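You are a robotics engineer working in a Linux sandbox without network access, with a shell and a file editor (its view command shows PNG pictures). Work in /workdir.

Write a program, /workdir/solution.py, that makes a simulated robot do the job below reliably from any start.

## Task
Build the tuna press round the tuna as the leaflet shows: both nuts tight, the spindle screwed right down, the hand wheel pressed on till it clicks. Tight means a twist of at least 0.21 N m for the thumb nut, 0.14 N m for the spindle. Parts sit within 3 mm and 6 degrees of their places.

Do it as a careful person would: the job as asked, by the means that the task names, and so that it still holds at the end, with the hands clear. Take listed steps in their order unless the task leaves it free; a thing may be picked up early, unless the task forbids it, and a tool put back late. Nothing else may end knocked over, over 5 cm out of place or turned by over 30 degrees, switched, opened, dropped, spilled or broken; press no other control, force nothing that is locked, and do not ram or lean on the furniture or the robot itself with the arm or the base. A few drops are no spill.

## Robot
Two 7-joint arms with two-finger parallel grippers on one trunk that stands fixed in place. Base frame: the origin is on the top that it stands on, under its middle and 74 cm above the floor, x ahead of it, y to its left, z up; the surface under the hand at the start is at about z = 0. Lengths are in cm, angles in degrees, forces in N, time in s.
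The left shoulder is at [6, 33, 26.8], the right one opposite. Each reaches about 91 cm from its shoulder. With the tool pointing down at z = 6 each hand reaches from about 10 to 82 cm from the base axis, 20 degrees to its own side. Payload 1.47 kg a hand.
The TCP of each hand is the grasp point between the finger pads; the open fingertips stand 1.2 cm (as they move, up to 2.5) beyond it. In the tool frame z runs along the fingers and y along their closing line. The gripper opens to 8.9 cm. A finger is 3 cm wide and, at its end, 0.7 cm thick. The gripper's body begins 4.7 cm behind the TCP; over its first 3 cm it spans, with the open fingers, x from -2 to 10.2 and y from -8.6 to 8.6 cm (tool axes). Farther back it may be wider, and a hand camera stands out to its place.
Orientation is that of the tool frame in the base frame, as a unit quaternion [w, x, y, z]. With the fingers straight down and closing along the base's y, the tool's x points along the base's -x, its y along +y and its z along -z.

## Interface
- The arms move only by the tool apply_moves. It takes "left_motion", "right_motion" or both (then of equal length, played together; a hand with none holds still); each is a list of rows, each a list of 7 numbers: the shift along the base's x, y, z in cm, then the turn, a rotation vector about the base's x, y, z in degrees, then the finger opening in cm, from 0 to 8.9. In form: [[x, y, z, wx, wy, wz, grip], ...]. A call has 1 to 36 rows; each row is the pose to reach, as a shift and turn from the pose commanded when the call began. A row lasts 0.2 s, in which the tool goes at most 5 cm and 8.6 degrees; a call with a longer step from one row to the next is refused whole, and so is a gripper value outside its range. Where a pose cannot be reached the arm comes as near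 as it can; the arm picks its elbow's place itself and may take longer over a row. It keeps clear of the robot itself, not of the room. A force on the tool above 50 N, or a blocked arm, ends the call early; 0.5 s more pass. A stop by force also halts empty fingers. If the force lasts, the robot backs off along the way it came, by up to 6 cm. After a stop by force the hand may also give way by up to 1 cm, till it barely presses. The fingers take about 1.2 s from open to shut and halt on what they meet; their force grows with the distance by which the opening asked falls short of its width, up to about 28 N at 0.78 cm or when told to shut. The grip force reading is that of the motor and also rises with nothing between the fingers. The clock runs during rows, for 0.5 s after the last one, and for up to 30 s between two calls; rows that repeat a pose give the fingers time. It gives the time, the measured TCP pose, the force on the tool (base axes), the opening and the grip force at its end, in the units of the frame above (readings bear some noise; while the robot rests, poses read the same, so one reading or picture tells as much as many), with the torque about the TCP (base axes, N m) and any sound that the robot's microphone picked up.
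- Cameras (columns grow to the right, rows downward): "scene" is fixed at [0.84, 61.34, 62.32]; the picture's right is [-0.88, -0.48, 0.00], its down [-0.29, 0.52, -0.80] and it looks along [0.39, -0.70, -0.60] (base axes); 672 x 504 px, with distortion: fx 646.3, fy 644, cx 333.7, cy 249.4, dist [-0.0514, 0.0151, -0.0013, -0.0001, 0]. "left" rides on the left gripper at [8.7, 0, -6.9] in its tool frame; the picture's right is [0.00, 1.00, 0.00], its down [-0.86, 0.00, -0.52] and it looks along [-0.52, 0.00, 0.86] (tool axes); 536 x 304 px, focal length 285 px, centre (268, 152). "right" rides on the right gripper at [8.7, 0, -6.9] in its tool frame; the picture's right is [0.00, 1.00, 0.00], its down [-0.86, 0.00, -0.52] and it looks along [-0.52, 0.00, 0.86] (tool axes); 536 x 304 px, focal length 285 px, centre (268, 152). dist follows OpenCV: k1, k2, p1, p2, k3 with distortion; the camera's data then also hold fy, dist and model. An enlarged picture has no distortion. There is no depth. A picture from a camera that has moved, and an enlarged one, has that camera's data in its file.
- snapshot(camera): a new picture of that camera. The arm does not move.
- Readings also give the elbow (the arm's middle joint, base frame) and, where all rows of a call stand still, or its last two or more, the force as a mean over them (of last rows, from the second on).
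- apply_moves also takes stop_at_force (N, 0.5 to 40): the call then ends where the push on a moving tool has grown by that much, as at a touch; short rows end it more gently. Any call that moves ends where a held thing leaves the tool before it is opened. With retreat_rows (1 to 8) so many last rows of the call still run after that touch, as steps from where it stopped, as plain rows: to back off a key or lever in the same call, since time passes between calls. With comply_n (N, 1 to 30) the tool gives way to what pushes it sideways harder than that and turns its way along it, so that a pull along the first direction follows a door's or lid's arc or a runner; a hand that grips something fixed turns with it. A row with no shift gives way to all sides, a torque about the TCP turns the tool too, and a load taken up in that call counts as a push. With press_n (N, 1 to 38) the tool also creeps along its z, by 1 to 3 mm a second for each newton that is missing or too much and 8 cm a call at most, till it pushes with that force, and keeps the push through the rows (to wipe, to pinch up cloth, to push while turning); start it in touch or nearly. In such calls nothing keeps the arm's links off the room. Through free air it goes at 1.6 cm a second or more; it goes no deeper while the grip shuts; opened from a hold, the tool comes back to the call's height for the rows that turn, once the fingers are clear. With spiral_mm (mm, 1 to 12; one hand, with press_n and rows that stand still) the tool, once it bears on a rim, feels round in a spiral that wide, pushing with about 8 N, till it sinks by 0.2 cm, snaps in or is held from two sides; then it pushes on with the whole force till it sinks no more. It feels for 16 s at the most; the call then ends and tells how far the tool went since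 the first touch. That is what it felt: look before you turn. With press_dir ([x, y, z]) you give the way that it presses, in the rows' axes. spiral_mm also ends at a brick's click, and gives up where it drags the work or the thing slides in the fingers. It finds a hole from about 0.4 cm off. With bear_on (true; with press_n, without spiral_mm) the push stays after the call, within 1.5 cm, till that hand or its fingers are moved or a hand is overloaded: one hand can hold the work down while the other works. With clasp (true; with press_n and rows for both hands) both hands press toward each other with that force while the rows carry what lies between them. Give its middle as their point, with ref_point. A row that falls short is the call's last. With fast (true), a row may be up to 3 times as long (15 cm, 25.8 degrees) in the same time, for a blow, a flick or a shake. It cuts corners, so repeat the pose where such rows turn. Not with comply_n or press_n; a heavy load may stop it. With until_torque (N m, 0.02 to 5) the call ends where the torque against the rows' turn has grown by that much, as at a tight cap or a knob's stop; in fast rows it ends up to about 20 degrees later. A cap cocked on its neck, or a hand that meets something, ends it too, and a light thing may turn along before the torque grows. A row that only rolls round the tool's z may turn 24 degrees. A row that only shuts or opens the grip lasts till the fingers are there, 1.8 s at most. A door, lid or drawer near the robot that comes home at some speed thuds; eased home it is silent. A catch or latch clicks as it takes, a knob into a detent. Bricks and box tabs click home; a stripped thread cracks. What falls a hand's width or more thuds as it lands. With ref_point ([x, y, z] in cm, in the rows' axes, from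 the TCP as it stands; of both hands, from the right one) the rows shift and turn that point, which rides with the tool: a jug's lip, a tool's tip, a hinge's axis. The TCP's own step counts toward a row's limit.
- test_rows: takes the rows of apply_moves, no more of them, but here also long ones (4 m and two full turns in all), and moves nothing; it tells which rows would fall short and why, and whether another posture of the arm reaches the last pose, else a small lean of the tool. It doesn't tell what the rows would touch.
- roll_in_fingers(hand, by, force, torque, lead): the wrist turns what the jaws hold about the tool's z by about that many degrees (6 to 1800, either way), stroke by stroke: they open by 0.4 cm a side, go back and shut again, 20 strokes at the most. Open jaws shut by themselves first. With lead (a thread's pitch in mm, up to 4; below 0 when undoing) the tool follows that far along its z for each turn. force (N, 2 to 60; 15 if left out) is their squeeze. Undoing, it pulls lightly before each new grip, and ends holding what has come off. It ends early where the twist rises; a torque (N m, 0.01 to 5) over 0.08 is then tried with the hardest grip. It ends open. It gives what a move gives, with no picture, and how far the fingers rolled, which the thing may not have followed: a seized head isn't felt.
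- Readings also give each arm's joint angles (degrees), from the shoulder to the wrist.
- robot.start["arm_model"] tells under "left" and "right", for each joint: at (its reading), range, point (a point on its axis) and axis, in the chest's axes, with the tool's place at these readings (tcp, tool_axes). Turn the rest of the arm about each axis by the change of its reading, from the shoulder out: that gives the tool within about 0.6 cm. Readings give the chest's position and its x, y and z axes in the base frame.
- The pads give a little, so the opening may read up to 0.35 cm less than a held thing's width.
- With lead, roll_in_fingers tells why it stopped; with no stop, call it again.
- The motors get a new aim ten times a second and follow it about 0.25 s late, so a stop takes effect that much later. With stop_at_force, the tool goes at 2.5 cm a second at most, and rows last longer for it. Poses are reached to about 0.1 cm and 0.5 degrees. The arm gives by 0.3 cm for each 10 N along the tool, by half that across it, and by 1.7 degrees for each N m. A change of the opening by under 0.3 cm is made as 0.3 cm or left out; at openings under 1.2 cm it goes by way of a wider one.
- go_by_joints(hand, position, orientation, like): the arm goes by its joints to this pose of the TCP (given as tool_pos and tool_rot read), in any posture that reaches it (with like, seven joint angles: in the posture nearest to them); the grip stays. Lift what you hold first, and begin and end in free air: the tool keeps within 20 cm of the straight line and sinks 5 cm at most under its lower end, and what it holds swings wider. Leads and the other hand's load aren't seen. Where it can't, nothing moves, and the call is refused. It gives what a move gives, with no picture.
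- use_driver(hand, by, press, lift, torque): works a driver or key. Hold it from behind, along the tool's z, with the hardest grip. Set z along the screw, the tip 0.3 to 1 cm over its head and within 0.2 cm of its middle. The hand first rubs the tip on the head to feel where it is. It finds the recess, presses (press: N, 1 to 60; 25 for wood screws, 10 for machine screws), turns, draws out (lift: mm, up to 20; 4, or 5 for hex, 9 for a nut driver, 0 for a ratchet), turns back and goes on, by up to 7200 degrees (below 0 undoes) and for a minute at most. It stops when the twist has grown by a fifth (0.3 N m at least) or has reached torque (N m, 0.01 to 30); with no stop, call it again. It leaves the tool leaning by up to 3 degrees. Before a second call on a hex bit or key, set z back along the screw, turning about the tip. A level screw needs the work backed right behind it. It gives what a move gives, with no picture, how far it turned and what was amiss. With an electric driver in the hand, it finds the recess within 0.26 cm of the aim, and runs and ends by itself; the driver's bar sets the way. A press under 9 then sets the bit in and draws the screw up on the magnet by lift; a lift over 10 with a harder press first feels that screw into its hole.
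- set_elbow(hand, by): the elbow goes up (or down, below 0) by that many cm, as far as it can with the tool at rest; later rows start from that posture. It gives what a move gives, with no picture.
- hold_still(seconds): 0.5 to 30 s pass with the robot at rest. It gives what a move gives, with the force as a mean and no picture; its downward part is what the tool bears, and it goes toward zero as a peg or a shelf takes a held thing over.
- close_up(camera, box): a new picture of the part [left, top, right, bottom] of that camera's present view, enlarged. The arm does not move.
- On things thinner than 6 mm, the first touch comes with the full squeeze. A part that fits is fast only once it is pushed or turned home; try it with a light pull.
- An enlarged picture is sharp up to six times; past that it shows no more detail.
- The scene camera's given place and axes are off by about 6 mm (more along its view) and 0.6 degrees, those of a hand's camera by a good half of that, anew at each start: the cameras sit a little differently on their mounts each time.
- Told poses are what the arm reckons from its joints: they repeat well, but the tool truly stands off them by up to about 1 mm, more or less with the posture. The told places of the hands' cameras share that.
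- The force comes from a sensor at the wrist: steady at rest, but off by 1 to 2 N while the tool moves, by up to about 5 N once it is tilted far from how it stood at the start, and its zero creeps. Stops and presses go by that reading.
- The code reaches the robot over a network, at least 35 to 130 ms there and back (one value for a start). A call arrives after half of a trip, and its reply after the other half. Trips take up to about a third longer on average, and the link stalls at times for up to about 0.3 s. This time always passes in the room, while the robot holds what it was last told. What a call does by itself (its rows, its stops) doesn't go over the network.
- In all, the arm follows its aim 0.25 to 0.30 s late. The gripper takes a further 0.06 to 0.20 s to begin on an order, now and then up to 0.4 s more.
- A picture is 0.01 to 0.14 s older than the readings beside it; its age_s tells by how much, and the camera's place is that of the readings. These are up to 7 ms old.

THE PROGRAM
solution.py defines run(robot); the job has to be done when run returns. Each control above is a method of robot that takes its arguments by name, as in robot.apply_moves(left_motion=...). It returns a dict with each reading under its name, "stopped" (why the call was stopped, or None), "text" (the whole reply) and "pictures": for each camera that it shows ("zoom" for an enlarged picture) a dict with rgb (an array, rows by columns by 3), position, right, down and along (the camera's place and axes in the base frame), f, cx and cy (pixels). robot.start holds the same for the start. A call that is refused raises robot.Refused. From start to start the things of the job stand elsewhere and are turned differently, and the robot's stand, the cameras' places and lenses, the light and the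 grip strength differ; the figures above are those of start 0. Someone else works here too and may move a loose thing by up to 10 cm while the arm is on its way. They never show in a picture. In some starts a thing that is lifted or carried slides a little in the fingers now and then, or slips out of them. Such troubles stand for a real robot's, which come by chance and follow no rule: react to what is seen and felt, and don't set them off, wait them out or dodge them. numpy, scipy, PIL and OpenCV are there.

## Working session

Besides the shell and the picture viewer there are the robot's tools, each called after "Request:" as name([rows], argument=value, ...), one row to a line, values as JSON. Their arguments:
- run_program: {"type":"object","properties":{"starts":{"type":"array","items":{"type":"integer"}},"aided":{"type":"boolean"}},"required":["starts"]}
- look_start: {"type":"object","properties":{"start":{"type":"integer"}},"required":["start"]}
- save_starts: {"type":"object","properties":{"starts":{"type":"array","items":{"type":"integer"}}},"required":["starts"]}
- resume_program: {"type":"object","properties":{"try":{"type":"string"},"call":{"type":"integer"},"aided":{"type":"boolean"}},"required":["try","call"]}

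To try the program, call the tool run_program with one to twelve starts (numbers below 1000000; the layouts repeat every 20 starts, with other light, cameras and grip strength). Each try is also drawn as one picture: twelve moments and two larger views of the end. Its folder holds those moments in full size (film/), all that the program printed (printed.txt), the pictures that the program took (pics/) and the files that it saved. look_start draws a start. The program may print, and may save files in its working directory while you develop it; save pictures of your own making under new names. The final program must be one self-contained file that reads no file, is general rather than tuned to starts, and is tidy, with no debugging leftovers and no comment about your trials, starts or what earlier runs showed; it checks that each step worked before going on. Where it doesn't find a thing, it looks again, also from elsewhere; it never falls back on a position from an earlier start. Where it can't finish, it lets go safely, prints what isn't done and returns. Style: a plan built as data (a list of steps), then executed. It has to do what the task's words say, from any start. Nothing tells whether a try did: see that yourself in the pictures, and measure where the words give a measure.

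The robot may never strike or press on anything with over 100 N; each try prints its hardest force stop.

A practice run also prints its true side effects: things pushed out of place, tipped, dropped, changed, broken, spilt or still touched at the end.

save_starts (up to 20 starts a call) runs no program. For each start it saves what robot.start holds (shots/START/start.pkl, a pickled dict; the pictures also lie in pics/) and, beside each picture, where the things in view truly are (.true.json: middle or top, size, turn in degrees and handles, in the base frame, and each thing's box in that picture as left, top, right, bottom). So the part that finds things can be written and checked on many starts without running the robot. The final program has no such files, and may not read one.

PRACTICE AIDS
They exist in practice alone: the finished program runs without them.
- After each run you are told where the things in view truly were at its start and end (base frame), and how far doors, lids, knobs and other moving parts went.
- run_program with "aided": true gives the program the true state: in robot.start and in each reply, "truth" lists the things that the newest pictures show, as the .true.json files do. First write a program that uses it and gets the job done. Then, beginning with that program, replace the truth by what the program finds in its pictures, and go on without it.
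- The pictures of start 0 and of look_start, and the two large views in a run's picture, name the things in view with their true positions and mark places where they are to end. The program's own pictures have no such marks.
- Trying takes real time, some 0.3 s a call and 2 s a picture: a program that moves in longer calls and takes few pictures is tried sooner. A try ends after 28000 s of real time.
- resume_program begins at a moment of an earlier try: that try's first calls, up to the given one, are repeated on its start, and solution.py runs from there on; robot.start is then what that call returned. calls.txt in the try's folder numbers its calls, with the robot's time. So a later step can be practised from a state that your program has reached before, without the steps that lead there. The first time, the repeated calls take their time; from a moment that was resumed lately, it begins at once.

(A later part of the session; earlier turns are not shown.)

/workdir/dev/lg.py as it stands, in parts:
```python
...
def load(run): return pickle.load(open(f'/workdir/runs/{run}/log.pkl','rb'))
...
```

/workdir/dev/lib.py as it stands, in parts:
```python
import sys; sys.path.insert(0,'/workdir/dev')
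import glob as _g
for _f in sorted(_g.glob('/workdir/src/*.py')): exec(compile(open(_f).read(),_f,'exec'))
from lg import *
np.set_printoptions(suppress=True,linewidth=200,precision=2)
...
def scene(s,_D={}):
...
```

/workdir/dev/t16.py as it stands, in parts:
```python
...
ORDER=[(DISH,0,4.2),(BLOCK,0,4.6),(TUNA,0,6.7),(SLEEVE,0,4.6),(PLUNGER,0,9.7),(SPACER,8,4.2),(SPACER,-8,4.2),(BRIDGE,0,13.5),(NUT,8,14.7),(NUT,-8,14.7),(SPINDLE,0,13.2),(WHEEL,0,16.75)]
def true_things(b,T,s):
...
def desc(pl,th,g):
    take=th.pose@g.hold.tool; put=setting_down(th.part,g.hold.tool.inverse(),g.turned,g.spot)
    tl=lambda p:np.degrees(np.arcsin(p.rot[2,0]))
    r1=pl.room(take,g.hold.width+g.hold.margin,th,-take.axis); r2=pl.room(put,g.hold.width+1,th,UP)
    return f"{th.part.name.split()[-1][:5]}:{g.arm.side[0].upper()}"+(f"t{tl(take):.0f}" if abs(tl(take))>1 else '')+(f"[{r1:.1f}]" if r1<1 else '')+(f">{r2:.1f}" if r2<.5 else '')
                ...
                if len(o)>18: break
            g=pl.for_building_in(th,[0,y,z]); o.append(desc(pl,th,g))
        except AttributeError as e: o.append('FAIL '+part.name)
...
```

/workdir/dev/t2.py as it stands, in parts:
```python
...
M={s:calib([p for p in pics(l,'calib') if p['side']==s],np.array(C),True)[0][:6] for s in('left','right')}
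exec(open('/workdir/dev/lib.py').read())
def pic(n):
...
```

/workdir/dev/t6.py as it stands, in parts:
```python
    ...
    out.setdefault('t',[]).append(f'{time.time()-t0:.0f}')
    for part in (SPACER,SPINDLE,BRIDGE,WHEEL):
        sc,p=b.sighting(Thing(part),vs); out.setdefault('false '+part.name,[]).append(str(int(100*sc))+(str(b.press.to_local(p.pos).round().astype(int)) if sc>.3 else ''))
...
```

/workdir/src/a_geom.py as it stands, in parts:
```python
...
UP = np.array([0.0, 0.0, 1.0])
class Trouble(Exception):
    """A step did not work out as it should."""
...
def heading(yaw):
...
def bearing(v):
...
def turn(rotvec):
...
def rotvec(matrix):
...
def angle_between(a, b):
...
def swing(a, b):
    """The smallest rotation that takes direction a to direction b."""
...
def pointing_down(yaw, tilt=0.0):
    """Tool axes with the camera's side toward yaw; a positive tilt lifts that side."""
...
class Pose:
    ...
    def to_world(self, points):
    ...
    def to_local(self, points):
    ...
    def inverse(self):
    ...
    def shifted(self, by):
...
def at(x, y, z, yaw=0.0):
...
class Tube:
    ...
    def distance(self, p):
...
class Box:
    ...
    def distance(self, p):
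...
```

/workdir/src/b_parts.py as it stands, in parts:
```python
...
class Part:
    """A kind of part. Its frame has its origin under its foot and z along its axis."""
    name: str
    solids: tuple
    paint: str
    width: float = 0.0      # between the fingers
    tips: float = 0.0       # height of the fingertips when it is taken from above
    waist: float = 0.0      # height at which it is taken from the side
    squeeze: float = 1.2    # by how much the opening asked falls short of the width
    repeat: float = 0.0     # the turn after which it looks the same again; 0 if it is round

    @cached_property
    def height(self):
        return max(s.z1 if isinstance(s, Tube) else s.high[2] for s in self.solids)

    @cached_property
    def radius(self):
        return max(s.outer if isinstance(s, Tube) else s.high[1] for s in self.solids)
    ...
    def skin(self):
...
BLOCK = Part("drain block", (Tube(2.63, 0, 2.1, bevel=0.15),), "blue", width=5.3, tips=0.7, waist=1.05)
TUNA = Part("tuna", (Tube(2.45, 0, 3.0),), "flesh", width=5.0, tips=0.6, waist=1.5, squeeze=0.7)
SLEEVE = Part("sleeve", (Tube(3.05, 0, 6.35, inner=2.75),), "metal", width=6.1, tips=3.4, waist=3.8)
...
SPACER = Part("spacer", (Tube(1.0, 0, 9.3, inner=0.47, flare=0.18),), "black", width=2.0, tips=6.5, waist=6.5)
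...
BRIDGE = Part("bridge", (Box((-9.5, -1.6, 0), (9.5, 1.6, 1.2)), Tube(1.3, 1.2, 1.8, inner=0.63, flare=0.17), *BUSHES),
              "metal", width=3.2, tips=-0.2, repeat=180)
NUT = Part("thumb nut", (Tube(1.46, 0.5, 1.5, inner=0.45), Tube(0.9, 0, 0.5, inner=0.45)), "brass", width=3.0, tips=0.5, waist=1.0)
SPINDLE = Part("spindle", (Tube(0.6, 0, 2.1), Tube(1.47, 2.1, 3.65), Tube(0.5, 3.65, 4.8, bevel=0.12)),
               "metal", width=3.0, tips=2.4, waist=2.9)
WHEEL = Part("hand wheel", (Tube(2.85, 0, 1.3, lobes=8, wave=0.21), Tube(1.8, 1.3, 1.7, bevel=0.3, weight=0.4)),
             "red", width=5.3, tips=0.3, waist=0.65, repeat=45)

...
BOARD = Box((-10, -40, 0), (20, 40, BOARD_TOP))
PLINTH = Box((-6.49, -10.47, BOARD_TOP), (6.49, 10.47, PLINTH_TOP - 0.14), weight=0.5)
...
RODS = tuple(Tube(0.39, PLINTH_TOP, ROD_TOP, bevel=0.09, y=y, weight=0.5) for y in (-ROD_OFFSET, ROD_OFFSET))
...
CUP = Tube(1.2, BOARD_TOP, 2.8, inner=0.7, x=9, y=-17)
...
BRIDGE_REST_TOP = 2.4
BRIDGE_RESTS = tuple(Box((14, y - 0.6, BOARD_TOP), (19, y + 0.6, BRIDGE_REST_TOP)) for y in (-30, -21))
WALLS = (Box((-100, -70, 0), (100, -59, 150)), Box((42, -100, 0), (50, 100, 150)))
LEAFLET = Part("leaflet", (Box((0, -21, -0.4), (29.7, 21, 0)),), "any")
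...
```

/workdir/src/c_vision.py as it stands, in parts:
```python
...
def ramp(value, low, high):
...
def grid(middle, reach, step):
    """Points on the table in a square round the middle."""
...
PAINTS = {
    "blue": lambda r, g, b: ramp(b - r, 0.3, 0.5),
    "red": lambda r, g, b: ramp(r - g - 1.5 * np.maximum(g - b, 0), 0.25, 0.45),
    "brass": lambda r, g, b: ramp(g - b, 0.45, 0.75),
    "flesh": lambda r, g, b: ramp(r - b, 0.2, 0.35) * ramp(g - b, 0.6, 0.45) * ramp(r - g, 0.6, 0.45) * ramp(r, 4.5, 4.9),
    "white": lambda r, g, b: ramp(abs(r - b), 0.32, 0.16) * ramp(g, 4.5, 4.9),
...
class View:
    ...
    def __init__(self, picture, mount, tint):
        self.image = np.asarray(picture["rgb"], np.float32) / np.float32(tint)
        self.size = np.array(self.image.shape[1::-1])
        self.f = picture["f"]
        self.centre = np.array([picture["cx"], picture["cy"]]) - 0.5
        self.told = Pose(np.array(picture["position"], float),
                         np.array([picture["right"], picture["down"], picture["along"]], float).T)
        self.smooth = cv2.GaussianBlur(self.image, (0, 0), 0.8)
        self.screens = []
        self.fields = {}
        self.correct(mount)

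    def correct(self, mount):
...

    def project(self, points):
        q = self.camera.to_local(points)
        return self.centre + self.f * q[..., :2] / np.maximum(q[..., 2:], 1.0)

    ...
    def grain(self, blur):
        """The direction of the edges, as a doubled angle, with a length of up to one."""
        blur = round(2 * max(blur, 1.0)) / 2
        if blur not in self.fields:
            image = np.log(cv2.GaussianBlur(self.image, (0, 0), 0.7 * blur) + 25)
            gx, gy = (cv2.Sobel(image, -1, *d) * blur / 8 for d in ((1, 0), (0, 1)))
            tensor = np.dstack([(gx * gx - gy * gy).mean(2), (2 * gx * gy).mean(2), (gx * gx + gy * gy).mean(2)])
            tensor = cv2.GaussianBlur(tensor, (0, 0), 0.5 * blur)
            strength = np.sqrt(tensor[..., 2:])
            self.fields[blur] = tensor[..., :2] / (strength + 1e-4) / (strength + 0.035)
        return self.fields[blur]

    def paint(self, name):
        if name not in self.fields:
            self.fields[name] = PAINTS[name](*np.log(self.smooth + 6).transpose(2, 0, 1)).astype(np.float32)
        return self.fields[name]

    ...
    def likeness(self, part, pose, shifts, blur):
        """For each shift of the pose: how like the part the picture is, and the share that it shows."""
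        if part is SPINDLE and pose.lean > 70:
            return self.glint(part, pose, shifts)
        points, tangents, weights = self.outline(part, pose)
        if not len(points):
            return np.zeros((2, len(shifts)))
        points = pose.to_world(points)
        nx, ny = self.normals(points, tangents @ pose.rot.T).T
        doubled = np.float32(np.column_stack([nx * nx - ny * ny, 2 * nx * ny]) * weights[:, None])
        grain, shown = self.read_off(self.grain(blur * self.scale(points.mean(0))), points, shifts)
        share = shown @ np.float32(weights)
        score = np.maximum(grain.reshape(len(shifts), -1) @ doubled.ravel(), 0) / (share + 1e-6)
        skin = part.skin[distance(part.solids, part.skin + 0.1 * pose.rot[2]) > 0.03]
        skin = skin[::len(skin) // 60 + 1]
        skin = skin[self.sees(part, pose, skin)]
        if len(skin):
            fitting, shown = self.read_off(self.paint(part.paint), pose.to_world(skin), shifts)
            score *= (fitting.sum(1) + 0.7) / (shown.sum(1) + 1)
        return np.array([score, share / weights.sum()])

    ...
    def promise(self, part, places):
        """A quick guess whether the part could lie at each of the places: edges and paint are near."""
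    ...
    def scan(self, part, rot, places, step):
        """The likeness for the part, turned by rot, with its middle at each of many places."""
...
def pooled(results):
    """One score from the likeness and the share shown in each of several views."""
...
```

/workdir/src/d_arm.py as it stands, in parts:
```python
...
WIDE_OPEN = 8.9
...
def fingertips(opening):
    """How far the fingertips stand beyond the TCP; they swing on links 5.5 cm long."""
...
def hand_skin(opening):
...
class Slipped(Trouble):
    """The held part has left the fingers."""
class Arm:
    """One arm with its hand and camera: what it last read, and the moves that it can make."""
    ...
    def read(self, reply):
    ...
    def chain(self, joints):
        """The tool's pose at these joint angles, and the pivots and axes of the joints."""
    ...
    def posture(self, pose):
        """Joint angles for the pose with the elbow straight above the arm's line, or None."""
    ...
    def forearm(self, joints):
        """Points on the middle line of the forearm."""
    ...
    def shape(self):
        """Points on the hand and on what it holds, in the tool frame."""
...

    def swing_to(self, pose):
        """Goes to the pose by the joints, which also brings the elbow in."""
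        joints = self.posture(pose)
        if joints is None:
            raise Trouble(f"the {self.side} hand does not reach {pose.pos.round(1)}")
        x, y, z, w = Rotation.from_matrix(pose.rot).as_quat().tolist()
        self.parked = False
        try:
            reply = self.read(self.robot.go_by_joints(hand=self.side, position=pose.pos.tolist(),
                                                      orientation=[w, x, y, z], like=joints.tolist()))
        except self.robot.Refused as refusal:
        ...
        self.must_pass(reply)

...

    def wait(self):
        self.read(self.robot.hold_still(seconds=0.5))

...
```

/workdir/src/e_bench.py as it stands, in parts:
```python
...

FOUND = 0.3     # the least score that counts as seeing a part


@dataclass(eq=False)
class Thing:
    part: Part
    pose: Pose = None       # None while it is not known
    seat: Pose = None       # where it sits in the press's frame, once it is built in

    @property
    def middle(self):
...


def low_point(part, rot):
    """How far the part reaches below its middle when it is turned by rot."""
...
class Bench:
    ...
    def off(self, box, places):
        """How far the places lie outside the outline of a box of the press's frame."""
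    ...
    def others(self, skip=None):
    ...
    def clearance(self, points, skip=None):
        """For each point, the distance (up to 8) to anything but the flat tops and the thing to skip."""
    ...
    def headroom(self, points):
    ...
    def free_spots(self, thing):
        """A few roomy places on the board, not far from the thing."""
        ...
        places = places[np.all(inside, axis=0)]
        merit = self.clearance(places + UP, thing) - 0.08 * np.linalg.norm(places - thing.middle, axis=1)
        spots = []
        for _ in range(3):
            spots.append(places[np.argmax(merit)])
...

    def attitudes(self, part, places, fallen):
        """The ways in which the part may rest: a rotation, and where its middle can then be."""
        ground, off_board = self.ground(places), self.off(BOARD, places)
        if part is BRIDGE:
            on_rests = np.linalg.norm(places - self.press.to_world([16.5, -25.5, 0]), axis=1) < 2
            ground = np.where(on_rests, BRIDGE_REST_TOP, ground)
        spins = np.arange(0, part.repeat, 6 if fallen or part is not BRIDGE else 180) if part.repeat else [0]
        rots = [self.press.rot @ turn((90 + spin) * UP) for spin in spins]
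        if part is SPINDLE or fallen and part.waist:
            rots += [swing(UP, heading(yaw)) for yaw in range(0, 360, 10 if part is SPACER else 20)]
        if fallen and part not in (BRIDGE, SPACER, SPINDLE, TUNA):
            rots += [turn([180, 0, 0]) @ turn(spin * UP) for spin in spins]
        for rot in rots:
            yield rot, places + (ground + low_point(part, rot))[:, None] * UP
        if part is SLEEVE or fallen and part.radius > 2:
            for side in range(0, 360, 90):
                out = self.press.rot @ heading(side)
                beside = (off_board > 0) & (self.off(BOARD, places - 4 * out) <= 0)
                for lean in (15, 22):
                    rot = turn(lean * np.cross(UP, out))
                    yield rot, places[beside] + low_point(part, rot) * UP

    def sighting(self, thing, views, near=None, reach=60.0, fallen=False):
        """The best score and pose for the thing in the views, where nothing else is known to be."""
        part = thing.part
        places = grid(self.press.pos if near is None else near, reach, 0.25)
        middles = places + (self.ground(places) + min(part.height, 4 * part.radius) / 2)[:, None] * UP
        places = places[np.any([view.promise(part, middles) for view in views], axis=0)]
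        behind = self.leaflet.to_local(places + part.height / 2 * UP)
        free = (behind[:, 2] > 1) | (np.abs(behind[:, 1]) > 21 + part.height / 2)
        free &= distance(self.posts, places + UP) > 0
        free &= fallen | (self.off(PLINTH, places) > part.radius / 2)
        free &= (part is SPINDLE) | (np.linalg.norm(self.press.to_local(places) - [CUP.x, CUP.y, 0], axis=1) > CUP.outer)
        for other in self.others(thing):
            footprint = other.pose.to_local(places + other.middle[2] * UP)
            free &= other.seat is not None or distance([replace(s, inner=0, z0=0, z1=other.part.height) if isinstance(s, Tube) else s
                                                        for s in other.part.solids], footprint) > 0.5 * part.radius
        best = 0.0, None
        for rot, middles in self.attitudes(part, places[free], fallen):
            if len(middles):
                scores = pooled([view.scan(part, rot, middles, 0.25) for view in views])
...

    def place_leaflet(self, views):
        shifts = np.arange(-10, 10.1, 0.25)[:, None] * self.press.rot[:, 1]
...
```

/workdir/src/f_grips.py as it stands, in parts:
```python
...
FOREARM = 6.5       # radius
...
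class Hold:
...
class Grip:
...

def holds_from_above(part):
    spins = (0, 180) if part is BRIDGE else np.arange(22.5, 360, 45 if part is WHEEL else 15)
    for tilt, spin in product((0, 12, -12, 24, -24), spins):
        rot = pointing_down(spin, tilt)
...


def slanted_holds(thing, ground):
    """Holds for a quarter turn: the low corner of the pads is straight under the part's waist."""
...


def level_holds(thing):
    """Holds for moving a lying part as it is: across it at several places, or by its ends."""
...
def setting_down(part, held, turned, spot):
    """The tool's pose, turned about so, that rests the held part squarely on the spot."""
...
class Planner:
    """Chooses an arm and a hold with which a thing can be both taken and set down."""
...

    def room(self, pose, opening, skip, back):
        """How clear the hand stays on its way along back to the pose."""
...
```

```bash
cd /workdir && python3 - <<'EOF'
# ---- arm
p='src/d_arm.py'; s=open(p).read()
a=s.index('    def swing_to(self, pose):'); b=s.index('    def wait(self):')
s=s[:a]+'''    def swing_to(self, pose, halvings=2):
        """Goes to the pose by the joints, which also brings the elbow in; a long way in stages."""
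        joints = self.posture(pose)
        if joints is None:
            raise Trouble(f"the {self.side} hand does not reach {pose.pos.round(1)}")
        x, y, z, w = Rotation.from_matrix(pose.rot).as_quat().tolist()
        self.parked = False
        try:
            reply = self.read(self.robot.go_by_joints(hand=self.side, position=pose.pos.tolist(),
                                                      orientation=[w, x, y, z], like=joints.tolist()))
        except self.robot.Refused as refusal:
            note('refused', refusal, self.joints.round(), joints.round())
            if not halvings:
                raise Trouble(f"the {self.side} arm cannot go there: {refusal}") from None
            self.swing_to(self.chain((self.joints + joints) / 2)[0], halvings - 1)
            return self.swing_to(pose, halvings - 1)
        self.aim = self.pose if reply["stopped"] else pose
        return self.must_pass(reply)

    def move(self, pose=None, grip=None, step=4.0, rest=0, **options):
        """Goes straight to the pose, step cm a row, and stays there for rest more rows."""
        pose = pose or self.aim
        self.grip = self.grip if grip is None else float(np.clip(grip, 0, WIDE_OPEN))
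        self.parked = False
        while True:
            way = np.r_[pose.pos - self.aim.pos, rotvec(pose.rot @ self.aim.rot.T)]
            count = int(max(1, np.ceil(np.linalg.norm(way[:3]) / step), np.ceil(np.linalg.norm(way[3:]) / 8)))
            shares = np.arange(1, min(count, 36 - rest) + 1) / count
            rows = [[*(way * share).tolist(), self.grip] for share in np.r_[shares, [shares[-1]] * rest]]
            reply = self.read(self.robot.apply_moves(**{f"{self.side}_motion": rows}, **options))
            stopped, share = reply["stopped"] or "", shares[-1]
            if "row's line" in stopped:
                share = (self.pose.pos - self.aim.pos) @ way[:3] / max(way[:3] @ way[:3], 1e-6)
            self.aim = Pose(self.aim.pos + share * way[:3], turn(share * way[3:]) @ self.aim.rot)
            if stopped and "row's line" not in stopped:
                self.aim = self.pose
            self.must_hold(reply)
            if stopped or share == 1:
                return reply

    def go(self, pose=None, **options):
        """A move that is to meet nothing."""
        self.must_pass(self.move(pose, **options))

    def feel_to(self, pose, step, force):
        """Goes slowly to the pose, or till it touches something. True if it got there."""
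        free = self.force
        for _ in range(4):
            if not self.move(pose, step=step, stop_at_force=force)["stopped"]:
                return True
            onward = np.clip(pose.pos - self.aim.pos, -0.1, 0.1)
            self.move(self.aim.shifted(onward), rest=2)
            if np.linalg.norm(self.force - free) > 1.5:
                break
        return np.linalg.norm(pose.pos - self.pose.pos) < 0.2

    def must_hold(self, reply):
        if self.load and "left the tool" in (reply["stopped"] or ""):
            raise Slipped(f"the {self.load.part.name} slipped out of the fingers")

    def must_pass(self, reply):
        self.must_hold(reply)
        if reply["stopped"]:
            raise Trouble(f"the {self.side} hand was stopped: {reply['stopped']}")

'''+s[b:]
s=s.replace("        self.read(self.robot.hold_still(seconds=0.5))","        self.must_hold(self.read(self.robot.hold_still(seconds=0.5)))")
open(p,'w').write(s)

# ---- vision: masks, colourless matching
p='src/c_vision.py'; s=open(p).read()
s=s.replace('''        self.screens = []
        self.fields = {}
''','''        self.screens = []       # solids, with their pose, that may stand in front of what is sought
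        self.by_colour = True
        self.fields = {}
        self.blank([])
''')
s=s.replace('''    def project(self, points):''','''    def blank(self, known):
        """Leaves the known solids, each set with its pose, out of the search for other things."""
        self.unknown = np.ones(self.image.shape[:2], np.float32)
        for solids, where in known:
            for solid in solids:
                corners = np.int32(self.project(where.to_world(solid.skin(0.6))))
                cv2.fillConvexPoly(self.unknown, cv2.convexHull(corners), 0)
        self.unknown = cv2.erode(self.unknown, np.ones((5, 5)))
        self.fields = {}

    def project(self, points):''')
s=s.replace("        self.fields = {}\n        self.blank([])\n","        self.blank([])\n")
s=s.replace("self.fields[blur] = tensor[..., :2] / (strength + 1e-4) / (strength + 0.035)","self.fields[blur] = tensor[..., :2] / (strength + 1e-4) / (strength + 0.035) * self.unknown[..., None]")
s=s.replace("self.fields[name] = PAINTS[name](*np.log(self.smooth + 6).transpose(2, 0, 1)).astype(np.float32)","self.fields[name] = np.float32(PAINTS[name](*np.log(self.smooth + 6).transpose(2, 0, 1)) * self.unknown)")
s=s.replace("        if len(skin):\n            fitting","        if len(skin) and self.by_colour:\n            fitting")
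s=s.replace('ramp(r - g, 0.6, 0.45) * ramp(r, 4.5, 4.9)','ramp(r - g, 0.6, 0.45) * ramp(r, 4.2, 4.8)')
open(p,'w').write(s)

# ---- parts
p='src/b_parts.py'; s=open(p).read()
s=s.replace("WALLS = (Box((-100, -70, 0), (100, -59, 150))","WALLS = (Box((-100, -70, 0), (100, -60, 150))")
s=s.replace("width=5.3, tips=0.3, waist=0.65, repeat=45","width=5.3, tips=0.3, waist=0.9, repeat=45")
s=s.replace('''    repeat: float = 0.0     # the turn''','''    clear: float = 0.3      # the least score that counts as seeing it
    repeat: float = 0.0     # the turn''')
s=s.replace("waist=1.5, squeeze=0.7)","waist=1.5, squeeze=0.7, clear=0.2)")
open(p,'w').write(s)

# ---- bench
p='src/e_bench.py'; s=open(p).read()
s=s.replace('''FOUND = 0.3     # the least score that counts as seeing a part


''','')
s=s.replace('''    seat: Pose = None       # where it sits in the press's frame, once it is built in
''','''    seat: Pose = None       # where it sits in the press's frame, once it is built in
    doubts: list = field(default_factory=list)  # poses at which a close look did not find it
''')
a=s.index('    def attitudes('); b=s.index('    def place_leaflet')
s=s[:a]+'''    def attitudes(self, part, places, fallen):
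        """The ways in which the part may rest: how likely, a rotation, and where its middle can then be."""
        ground, off_board = self.ground(places), self.off(BOARD, places)
        if part is BRIDGE:
            on_rests = np.linalg.norm(places - self.press.to_world([16.5, -25.5, 0]), axis=1) < 2
            ground = np.where(on_rests, BRIDGE_REST_TOP, ground)
        spins = np.arange(0, part.repeat, 6 if fallen or part is not BRIDGE else 180) if part.repeat else [0]
        rots = [(1.0, self.press.rot @ turn((90 + spin) * UP)) for spin in spins]
        if part is SPINDLE or fallen and part.waist:
            yaws = range(0, 180, 6) if part is SPACER else range(0, 360, 20)
            rots += [(1.0 if part.height > 2 * part.radius else 0.8, swing(UP, heading(yaw))) for yaw in yaws]
        if part is NUT or fallen and part in (BLOCK, WHEEL):
            rots += [(1.0 if part is NUT else 0.85, turn([180, 0, 0]) @ turn(spin * UP)) for spin in spins]
        for odds, rot in rots:
            yield odds, rot, places + (ground + low_point(part, rot))[:, None] * UP
        if part is SLEEVE or fallen and part.radius > 2:
            for side in range(0, 360, 90):
                out = self.press.rot @ heading(side)
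                beside = (off_board > 0) & (self.off(BOARD, places - 4 * out) <= 0)
                for lean in (15, 22):
                    rot = turn(lean * np.cross(UP, out))
                    yield 1.0, rot, places[beside] + low_point(part, rot) * UP

    def sighting(self, thing, views, fallen=False):
        """The best score and pose for the thing in the views, where nothing else is known to be."""
        part = thing.part
        known = [(LEAFLET.solids, self.leaflet), (RODS, self.press)] + [(other.part.solids, other.pose) for other in self.others(thing)]
        for view in views:
            view.blank(known)
        places = grid(self.press.pos, 60, 0.25)
        middles = places + (self.ground(places) + min(part.height, 4 * part.radius) / 2)[:, None] * UP
        places = places[np.any([view.promise(part, middles) for view in views], axis=0)]
        behind = self.leaflet.to_local(places + part.height / 2 * UP)
        free = (behind[:, 2] > 1) | (np.abs(behind[:, 1]) > 21 + part.height / 2)
        free &= distance(self.posts, places + UP) > 0
        free &= (self.off(PLINTH, places) > part.radius / 2) | fallen & (self.off(PLINTH, places) <= 0)
        free &= (part in (SPINDLE, NUT)) | (np.linalg.norm(self.press.to_local(places) - [CUP.x, CUP.y, 0], axis=1) > CUP.outer)
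        best = 0.0, None
        for odds, rot, middles in self.attitudes(part, places[free], fallen):
            if len(middles):
                scores = odds * pooled([view.scan(part, rot, middles, 0.25) for view in views])
                for doubt in thing.doubts:
                    if angle_between(doubt.axis, rot[:, 2]) < 45:
                        scores *= np.where(np.linalg.norm(middles - doubt.to_world(part.middle), axis=1) < 1.5, 0.8, 1.0)
                if scores.max() > best[0]:
                    best = scores.max(), Pose(middles[np.argmax(scores)] - rot @ part.middle, rot)
        return best

'''+s[b:]
open(p,'w').write(s)

# ---- grips
p='src/f_grips.py'; s=open(p).read()
a=s.index('def slanted_holds'); b=s.index('def level_holds')
s=s[:a]+'''def slanted_holds(thing):
    """Holds for a quarter turn, with the part's waist near the tips and more or less near a corner."""
    part, pose, holds = thing.part, thing.pose, []
    for (k, tilt), (aside, deep) in product(enumerate((50, 58, 42, -35, -42)), ((0.5, 0.75), (0.9, 0.6), (1.2, 0.3), (-0.6, 0.6), (-1.1, 0.6))):
        for yaw in range(0, 360, 30) if pose.lean > 150 else [bearing(-tilt * pose.axis)]:
            rot = pointing_down(yaw, tilt)
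            tool = Pose(pose.to_world(part.waist * UP) - rot @ [-aside * np.sign(tilt), 0, fingertips(part.width) - deep], rot)
            holds.append(Hold(pose.inverse() @ tool, part.width, 1.6, tilt, 0.3 * k + abs(aside) - deep + 0.25))
    return sorted(holds, key=lambda hold: hold.penalty)


'''+s[b:]
s=s.replace("def holds_from_above(part):","def holds_from_above(part, tilts=(0, 12, -12, 24, -24)):").replace("product((0, 12, -12, 24, -24), spins)","product(tilts, spins)")
a=s.index('    def room(self'); s=s[:a]+'''    def room(self, pose, hold, margin, skip, back):
        """How clear the hand stays on its way along back to the pose."""
        if self.bench.headroom(pose.to_world(hand_skin(hold.width))) < 0.12:
            return -1.0
        hand = pose.to_world(hand_skin(round(min(hold.width + margin, WIDE_OPEN), 1)))
        return min(self.bench.clearance(hand + far * back, skip).min() for far in (0, 3, 7))

    def reach(self, arm, pose):
        """The joint angles for the pose, if the arm gets there freely and can leave it upward."""
        joints = arm.posture(pose)
        if joints is None or arm.posture(pose.shifted(12 * UP)) is None:
            return None
        return joints if self.bench.clearance(arm.forearm(joints)).min() > FOREARM + 1 else None

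    def choose(self, thing, holds, puts, skip):
        """The best grip, or None. puts(arm, hold) lists the ways to set down: cost, turn and spot."""
        best, least = None, np.inf
        for hold in holds:
            if hold.penalty + 0.6 > least:
                break
            take = thing.pose @ hold.tool
            room = self.room(take, hold, hold.margin, skip, -take.axis)
            for arm in self.arms if room > 0.1 else ():
                joints = self.reach(arm, take)
                if joints is None:
                    continue
                cost = hold.penalty + max(1.5 - room, 2.6 - 4 * room, 0) + 0.012 * abs(joints[3] - 135) + 0.001 * abs(joints[6])
                cost += sum(grip.arm is arm and angle_between(grip.hold.tool.rot[:, 0], hold.tool.rot[:, 0]) < 40 for grip in self.failed)
                for extra, turned, spot in puts(arm, hold):
                    put = setting_down(thing.part, hold.tool.inverse(), turned, spot)
                    there = self.reach(arm, put) if cost + extra + 0.1 < least else None
                    if there is not None:
                        total = cost + extra + 0.003 * abs(there[3] - 135) + 0.001 * np.abs(there - joints)[4:].sum()
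                        room_there = self.room(put, hold, 1.0, skip, UP) if total < least else -1.0
                        total += max(1.5 - 3 * room_there, 0)
                        if room_there > 0.1 and total < least:
                            best, least = Grip(arm, hold, turned, spot), total
        return best

    def for_building_in(self, thing, seat, screwed):
        def puts(arm, hold):
            yaws = (90, -90) if thing.part is BRIDGE else (*arm.yaws, *np.add(arm.yaws, 90))
            return [(0.4 * (k > 1), arm.press.rot @ pointing_down(yaw, hold.tilt), arm.press.to_world(seat)) for k, yaw in enumerate(yaws)]

        holds = holds_from_above(thing.part, (0,)) if screwed else holds_from_above(thing.part)
        return self.choose(thing, holds, puts, thing)

    def for_shifting(self, thing):
        """Takes a standing thing to a free spot."""
        def puts(arm, hold):
            return [(0.0, pointing_down(yaw, hold.tilt), spot) for spot in spots for yaw in (0, 90, -90)]

        spots = self.bench.free_spots(thing)
        return self.choose(thing, holds_from_above(thing.part), puts, thing)

    def for_turning(self, thing, skip):
        """A quarter turn toward upright. The spindle goes into its holder, which also serves as a stand."""
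        def puts(arm, hold):
            tilt = hold.tilt - 90 * np.sign(hold.tilt)
            return [(cost, pointing_down(yaw, tilt), spot) for cost, spot in spots for yaw in range(0, 360, 30)]

        holder = self.bench.press.to_world([CUP.x, CUP.y, CUP.z1])
        spots = [(0.0, spot) for spot in self.bench.free_spots(skip)[:2]]
        if thing.part is SPINDLE:
            spots = [(0.0, holder - (CUP.z1 - CUP.z0) * UP)]
        elif thing.part is NUT and self.bench.clearance(holder[None] + 2 * UP, skip)[0] > 2:
            spots = [(0.0, holder)]
        return self.choose(thing, slanted_holds(thing), puts, skip)

    def for_freeing(self, thing):
        """Takes a lying thing to where there is room to turn it."""
        for spot, by in product(self.bench.free_spots(thing), (0, 45, -45, 90, -90, 135, -135, 180)):
            rot = turn(by * UP) @ thing.pose.rot
            there = Thing(thing.part, Pose(spot + thing.part.radius * UP - thing.part.waist * rot[:, 2], rot))
            if self.for_turning(there, thing):
                grip = self.choose(thing, level_holds(thing), lambda arm, hold: [(0.0, rot @ hold.tool.rot, spot)], thing)
                if grip:
                    return grip
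        return None
'''
open(p,'w').write(s)

p='src/e_bench.py'; s=open(p).read()
s=s.replace("""        merit = self.clearance(places + UP, thing) - 0.08 * np.linalg.norm(places - thing.middle, axis=1)
""","""        merit = self.clearance(places + UP, thing) - 0.08 * np.linalg.norm(places - thing.middle, axis=1)
        merit -= np.maximum(20 - distance(self.posts, places + UP), 0)
""")
open(p,'w').write(s)

p='dev/lib.py'; s=open(p).read()
s=s.replace("import glob as _g\n","import glob as _g\ndef note(*a): pass\n"); open(p,'w').write(s)
p='dev/t16.py'; s=open(p).read()
s=s.replace("pl.room(take,g.hold.width+g.hold.margin,th,-take.axis)","pl.room(take,g.hold,g.hold.margin,th,-take.axis)").replace("pl.room(put,g.hold.width+1,th,UP)","pl.room(put,g.hold,1,th,UP)")
s=s.replace("g=pl.for_building_in(th,[0,y,z]); o.append(desc(pl,th,g))","""g=pl.for_building_in(th,[0,y,z],part in(NUT,SPINDLE))
            if not g:
                g=pl.for_shifting(th); o.append('*'+desc(pl,th,g)+f'@{b.press.to_local(g.spot)[:2].round()}'); th.pose=setting_down(part,g.hold.tool.inverse(),g.turned,g.spot)@g.hold.tool.inverse()
                g=pl.for_building_in(th,[0,y,z],part in(NUT,SPINDLE))
            o.append(desc(pl,th,g))""")
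open(p,'w').write(s)
p='dev/t6.py'; s=open(p).read()
s=s.replace("(SPACER,SPINDLE,BRIDGE,WHEEL)","(SPACER,SPINDLE)"); open(p,'w').write(s)
EOF
cd dev; export OMP_NUM_THREADS=1; (python3 t16.py 0 > /tmp/a.txt 2>&1 &  python3 t16.py 1 > /tmp/b.txt 2>&1; wait); cat /tmp/a.txt /tmp/b.txt;  (python3 t6.py 0 > /tmp/a.txt 2>&1 &  python3 t6.py 1 > /tmp/b.txt 2>&1; wait); cat /tmp/a.txt /tmp/b.txt | grep -v leaflet
```

```text
0 *spind:Rt50[0.6] 2s
2 sleev:Lt-11 *spind:R[0.2]w4.8@[  6. -26.] *spind:Rt-35 2s
4 *spind:Lw2.9@[  6. -26.] *spind:Rt50 2s
6 sleev:Lt-16 *nut:Lt12@[ 14. -10.] *spind:R[0.7]w1.0@[ 14. -10.] *spind:Lt-35[0.4] 3s
8  1s
10 *spind:Rt50[0.1] 2s
12 plung:Lt-12[0.7] *nut:Rt12@[ 14. -10.] *spind:Lw1.2@[  6. -26.] *spind:Rt-35 4s
14 *nut:Rt50 *nut:Rt50[0.7] *spind:Rt50 2s
16 *nut:Rt-12@[  4. -34.] *spind:Rt50 2s
18 *nut:Rt12@[  2. -34.] FAIL thumb nut *spind:Rt-35[0.6] 2s
1 sleev:Lt-18 *nut:Lt12@[14.  2.] 3s
3 sleev:Lt-20 plung:Lt12 *nut:Lt-12[0.9]@[14.  2.] *spind:Lt42 3s
5  1s
7 sleev:Lt16 *nut:Rt12@[  4. -30.] *nut:Lt12@[14.  2.] *spind:Rt-35 4s
9 *nut:Lt12@[14.  2.] *nut:Rt24@[  2. -34.] FAIL thumb nut *spind:R[0.7]w2.9@[  6. -26.] *spind:Rt-35 5s
11 block:L[0.3]>0.5 *nut:Lt12@[14.  4.] *spind:Rt50[0.3] 3s
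13 *spind:L[0.7]w2.9@[  6. -26.] *spind:Lt42 3s
15 block:Lt-12>0.2 plung:Lt-12[0.8] *spind:Lw4.8@[  6. -26.] *spind:Lt42 4s
17 plung:Rt-12 *spind:Rw4.8@[  6. -26.] *spind:Rt-35 2s
19 plung:L[0.9] *nut:Lt12@[ 14. -10.] *spind:Rt50 3s
bridge 68 63 69 70 62 67 68 71 70 68
drip dish 74 75 78 72 66 79 73 73 75 69
drain block 39 44 48 69 54!8:0.7 59 70 44 48 46
tuna 61 58 69 51 56 65 43 55 59 57
sleeve 79 60 74 60 72 71 81 68 79 78
plunger 73 79 71 68 56 69 63 71 78 66
hand wheel 71 61 77 69 73 72 74 72 71 67
thumb nut 78 56 56 55 58 57!4:0.1 68 60 76 43 71 56 75 65 68 62!14:0.2 68 61 69 64
spacer 94 78 55 55 64 57 85 52 56 50 63 58 53 32 63 56 60 52 68 60
spindle 47 66 57 74 76 47 53 65 40 58
t 21 22 22 22 21 20 24 19 19 17
false spacer 24 21 18 20 15 24 23 38[ 8 -6  1] 30[ 8 -5  1] 24
false spindle 41[11 22  3] 29 30[11 18  3] 35[21 21  1] 32[ 21 -11   1] 26 31[-11  36   0] 27 34[-10  -2   0] 30[15 23  3]
bridge 73 73 66 64 64 68 68 60 72 66
drip dish 78 74 74 70 71 68 76 72 78 71
drain block 36 36 45 60 41 70 52 48 72 49
tuna 63 56 60 63 65 65 55 67 57 61
sleeve 60 49!3:0.7 73 54 79 80 68 66 78 81
plunger 70 68 67 71 70 73 71 68 68 65
hand wheel 67 54 68 56 59 76 76 72 71 79
thumb nut 69 56 62 57 72 58 54 48 59 48!9:0.2 67 58 66 62 79 64 77 73 66 56
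spacer 61 57 58 51 56 51 64 59 73 58 58 52 72 62 60 42 61 58 45 40
spindle 74 72 68 62 59 36 49 53 74 50
t 21 23 23 22 21 22 22 18 19 18
false spacer 21 22 20 18 17 27 18 19 21 16
false spindle 28 39[21 -9  1] 55[18 15  3] 30[21 20  1] 28 35[21 15  1] 29 26 31[21 16  1] 27
```

```bash
cd /workdir/dev && cat > t17.py <<'EOF'
from t16 import *
for s in (18,):
    b,vs,T,_=scene(s); b.place_leaflet(vs); true_things(b,T,s)
    class Rb: start=pickle.load(open('survey.pkl','rb'))[s]['start']
    arms=[Arm(Rb,'left'),Arm(Rb,'right')]; pl=Planner(b,arms)
    for part,y,z in ORDER[:-3]:
        th=[t for t in b.things if t.part is part and t.seat is None][0]; th.seat=at(0,y,z,90); th.pose=b.press@th.seat
    th=[t for t in b.things if t.part is NUT and t.seat is None][0]; print(th.middle,b.press.pos)
    for h in list(holds_from_above(NUT,(0,)))[::3]:
        take=th.pose@h.tool; print(round(pl.room(take,h,h.margin,th,UP),2),[(None if a.posture(take) is None else a.posture(take).round(),pl.reach(a,take) is not None) for a in arms[1:]])
EOF
OMP_NUM_THREADS=1 python3 t17.py
```

```text
[ 29.8 -44.9   2. ] [31. -8.  0.]
8.0 [(array([-27., -16.,   0., 170.,  -0.,  26., -49.]), False)]
8.0 [(array([-27., -16.,   0., 170.,  -0.,  26., -94.]), False)]
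8.0 [(array([ -27.,  -16.,    0.,  170.,   -0.,   26., -139.]), False)]
7.96 [(None, False)]
8.0 [(array([-27., -16.,   0., 170.,  -0.,  26., 131.]), False)]
8.0 [(array([-27., -16.,   0., 170.,  -0.,  26.,  86.]), False)]
8.0 [(array([-27., -16.,   0., 170.,  -0.,  26.,  41.]), False)]
8.0 [(array([-27., -16.,   0., 170.,  -0.,  26.,  -4.]), False)]
```

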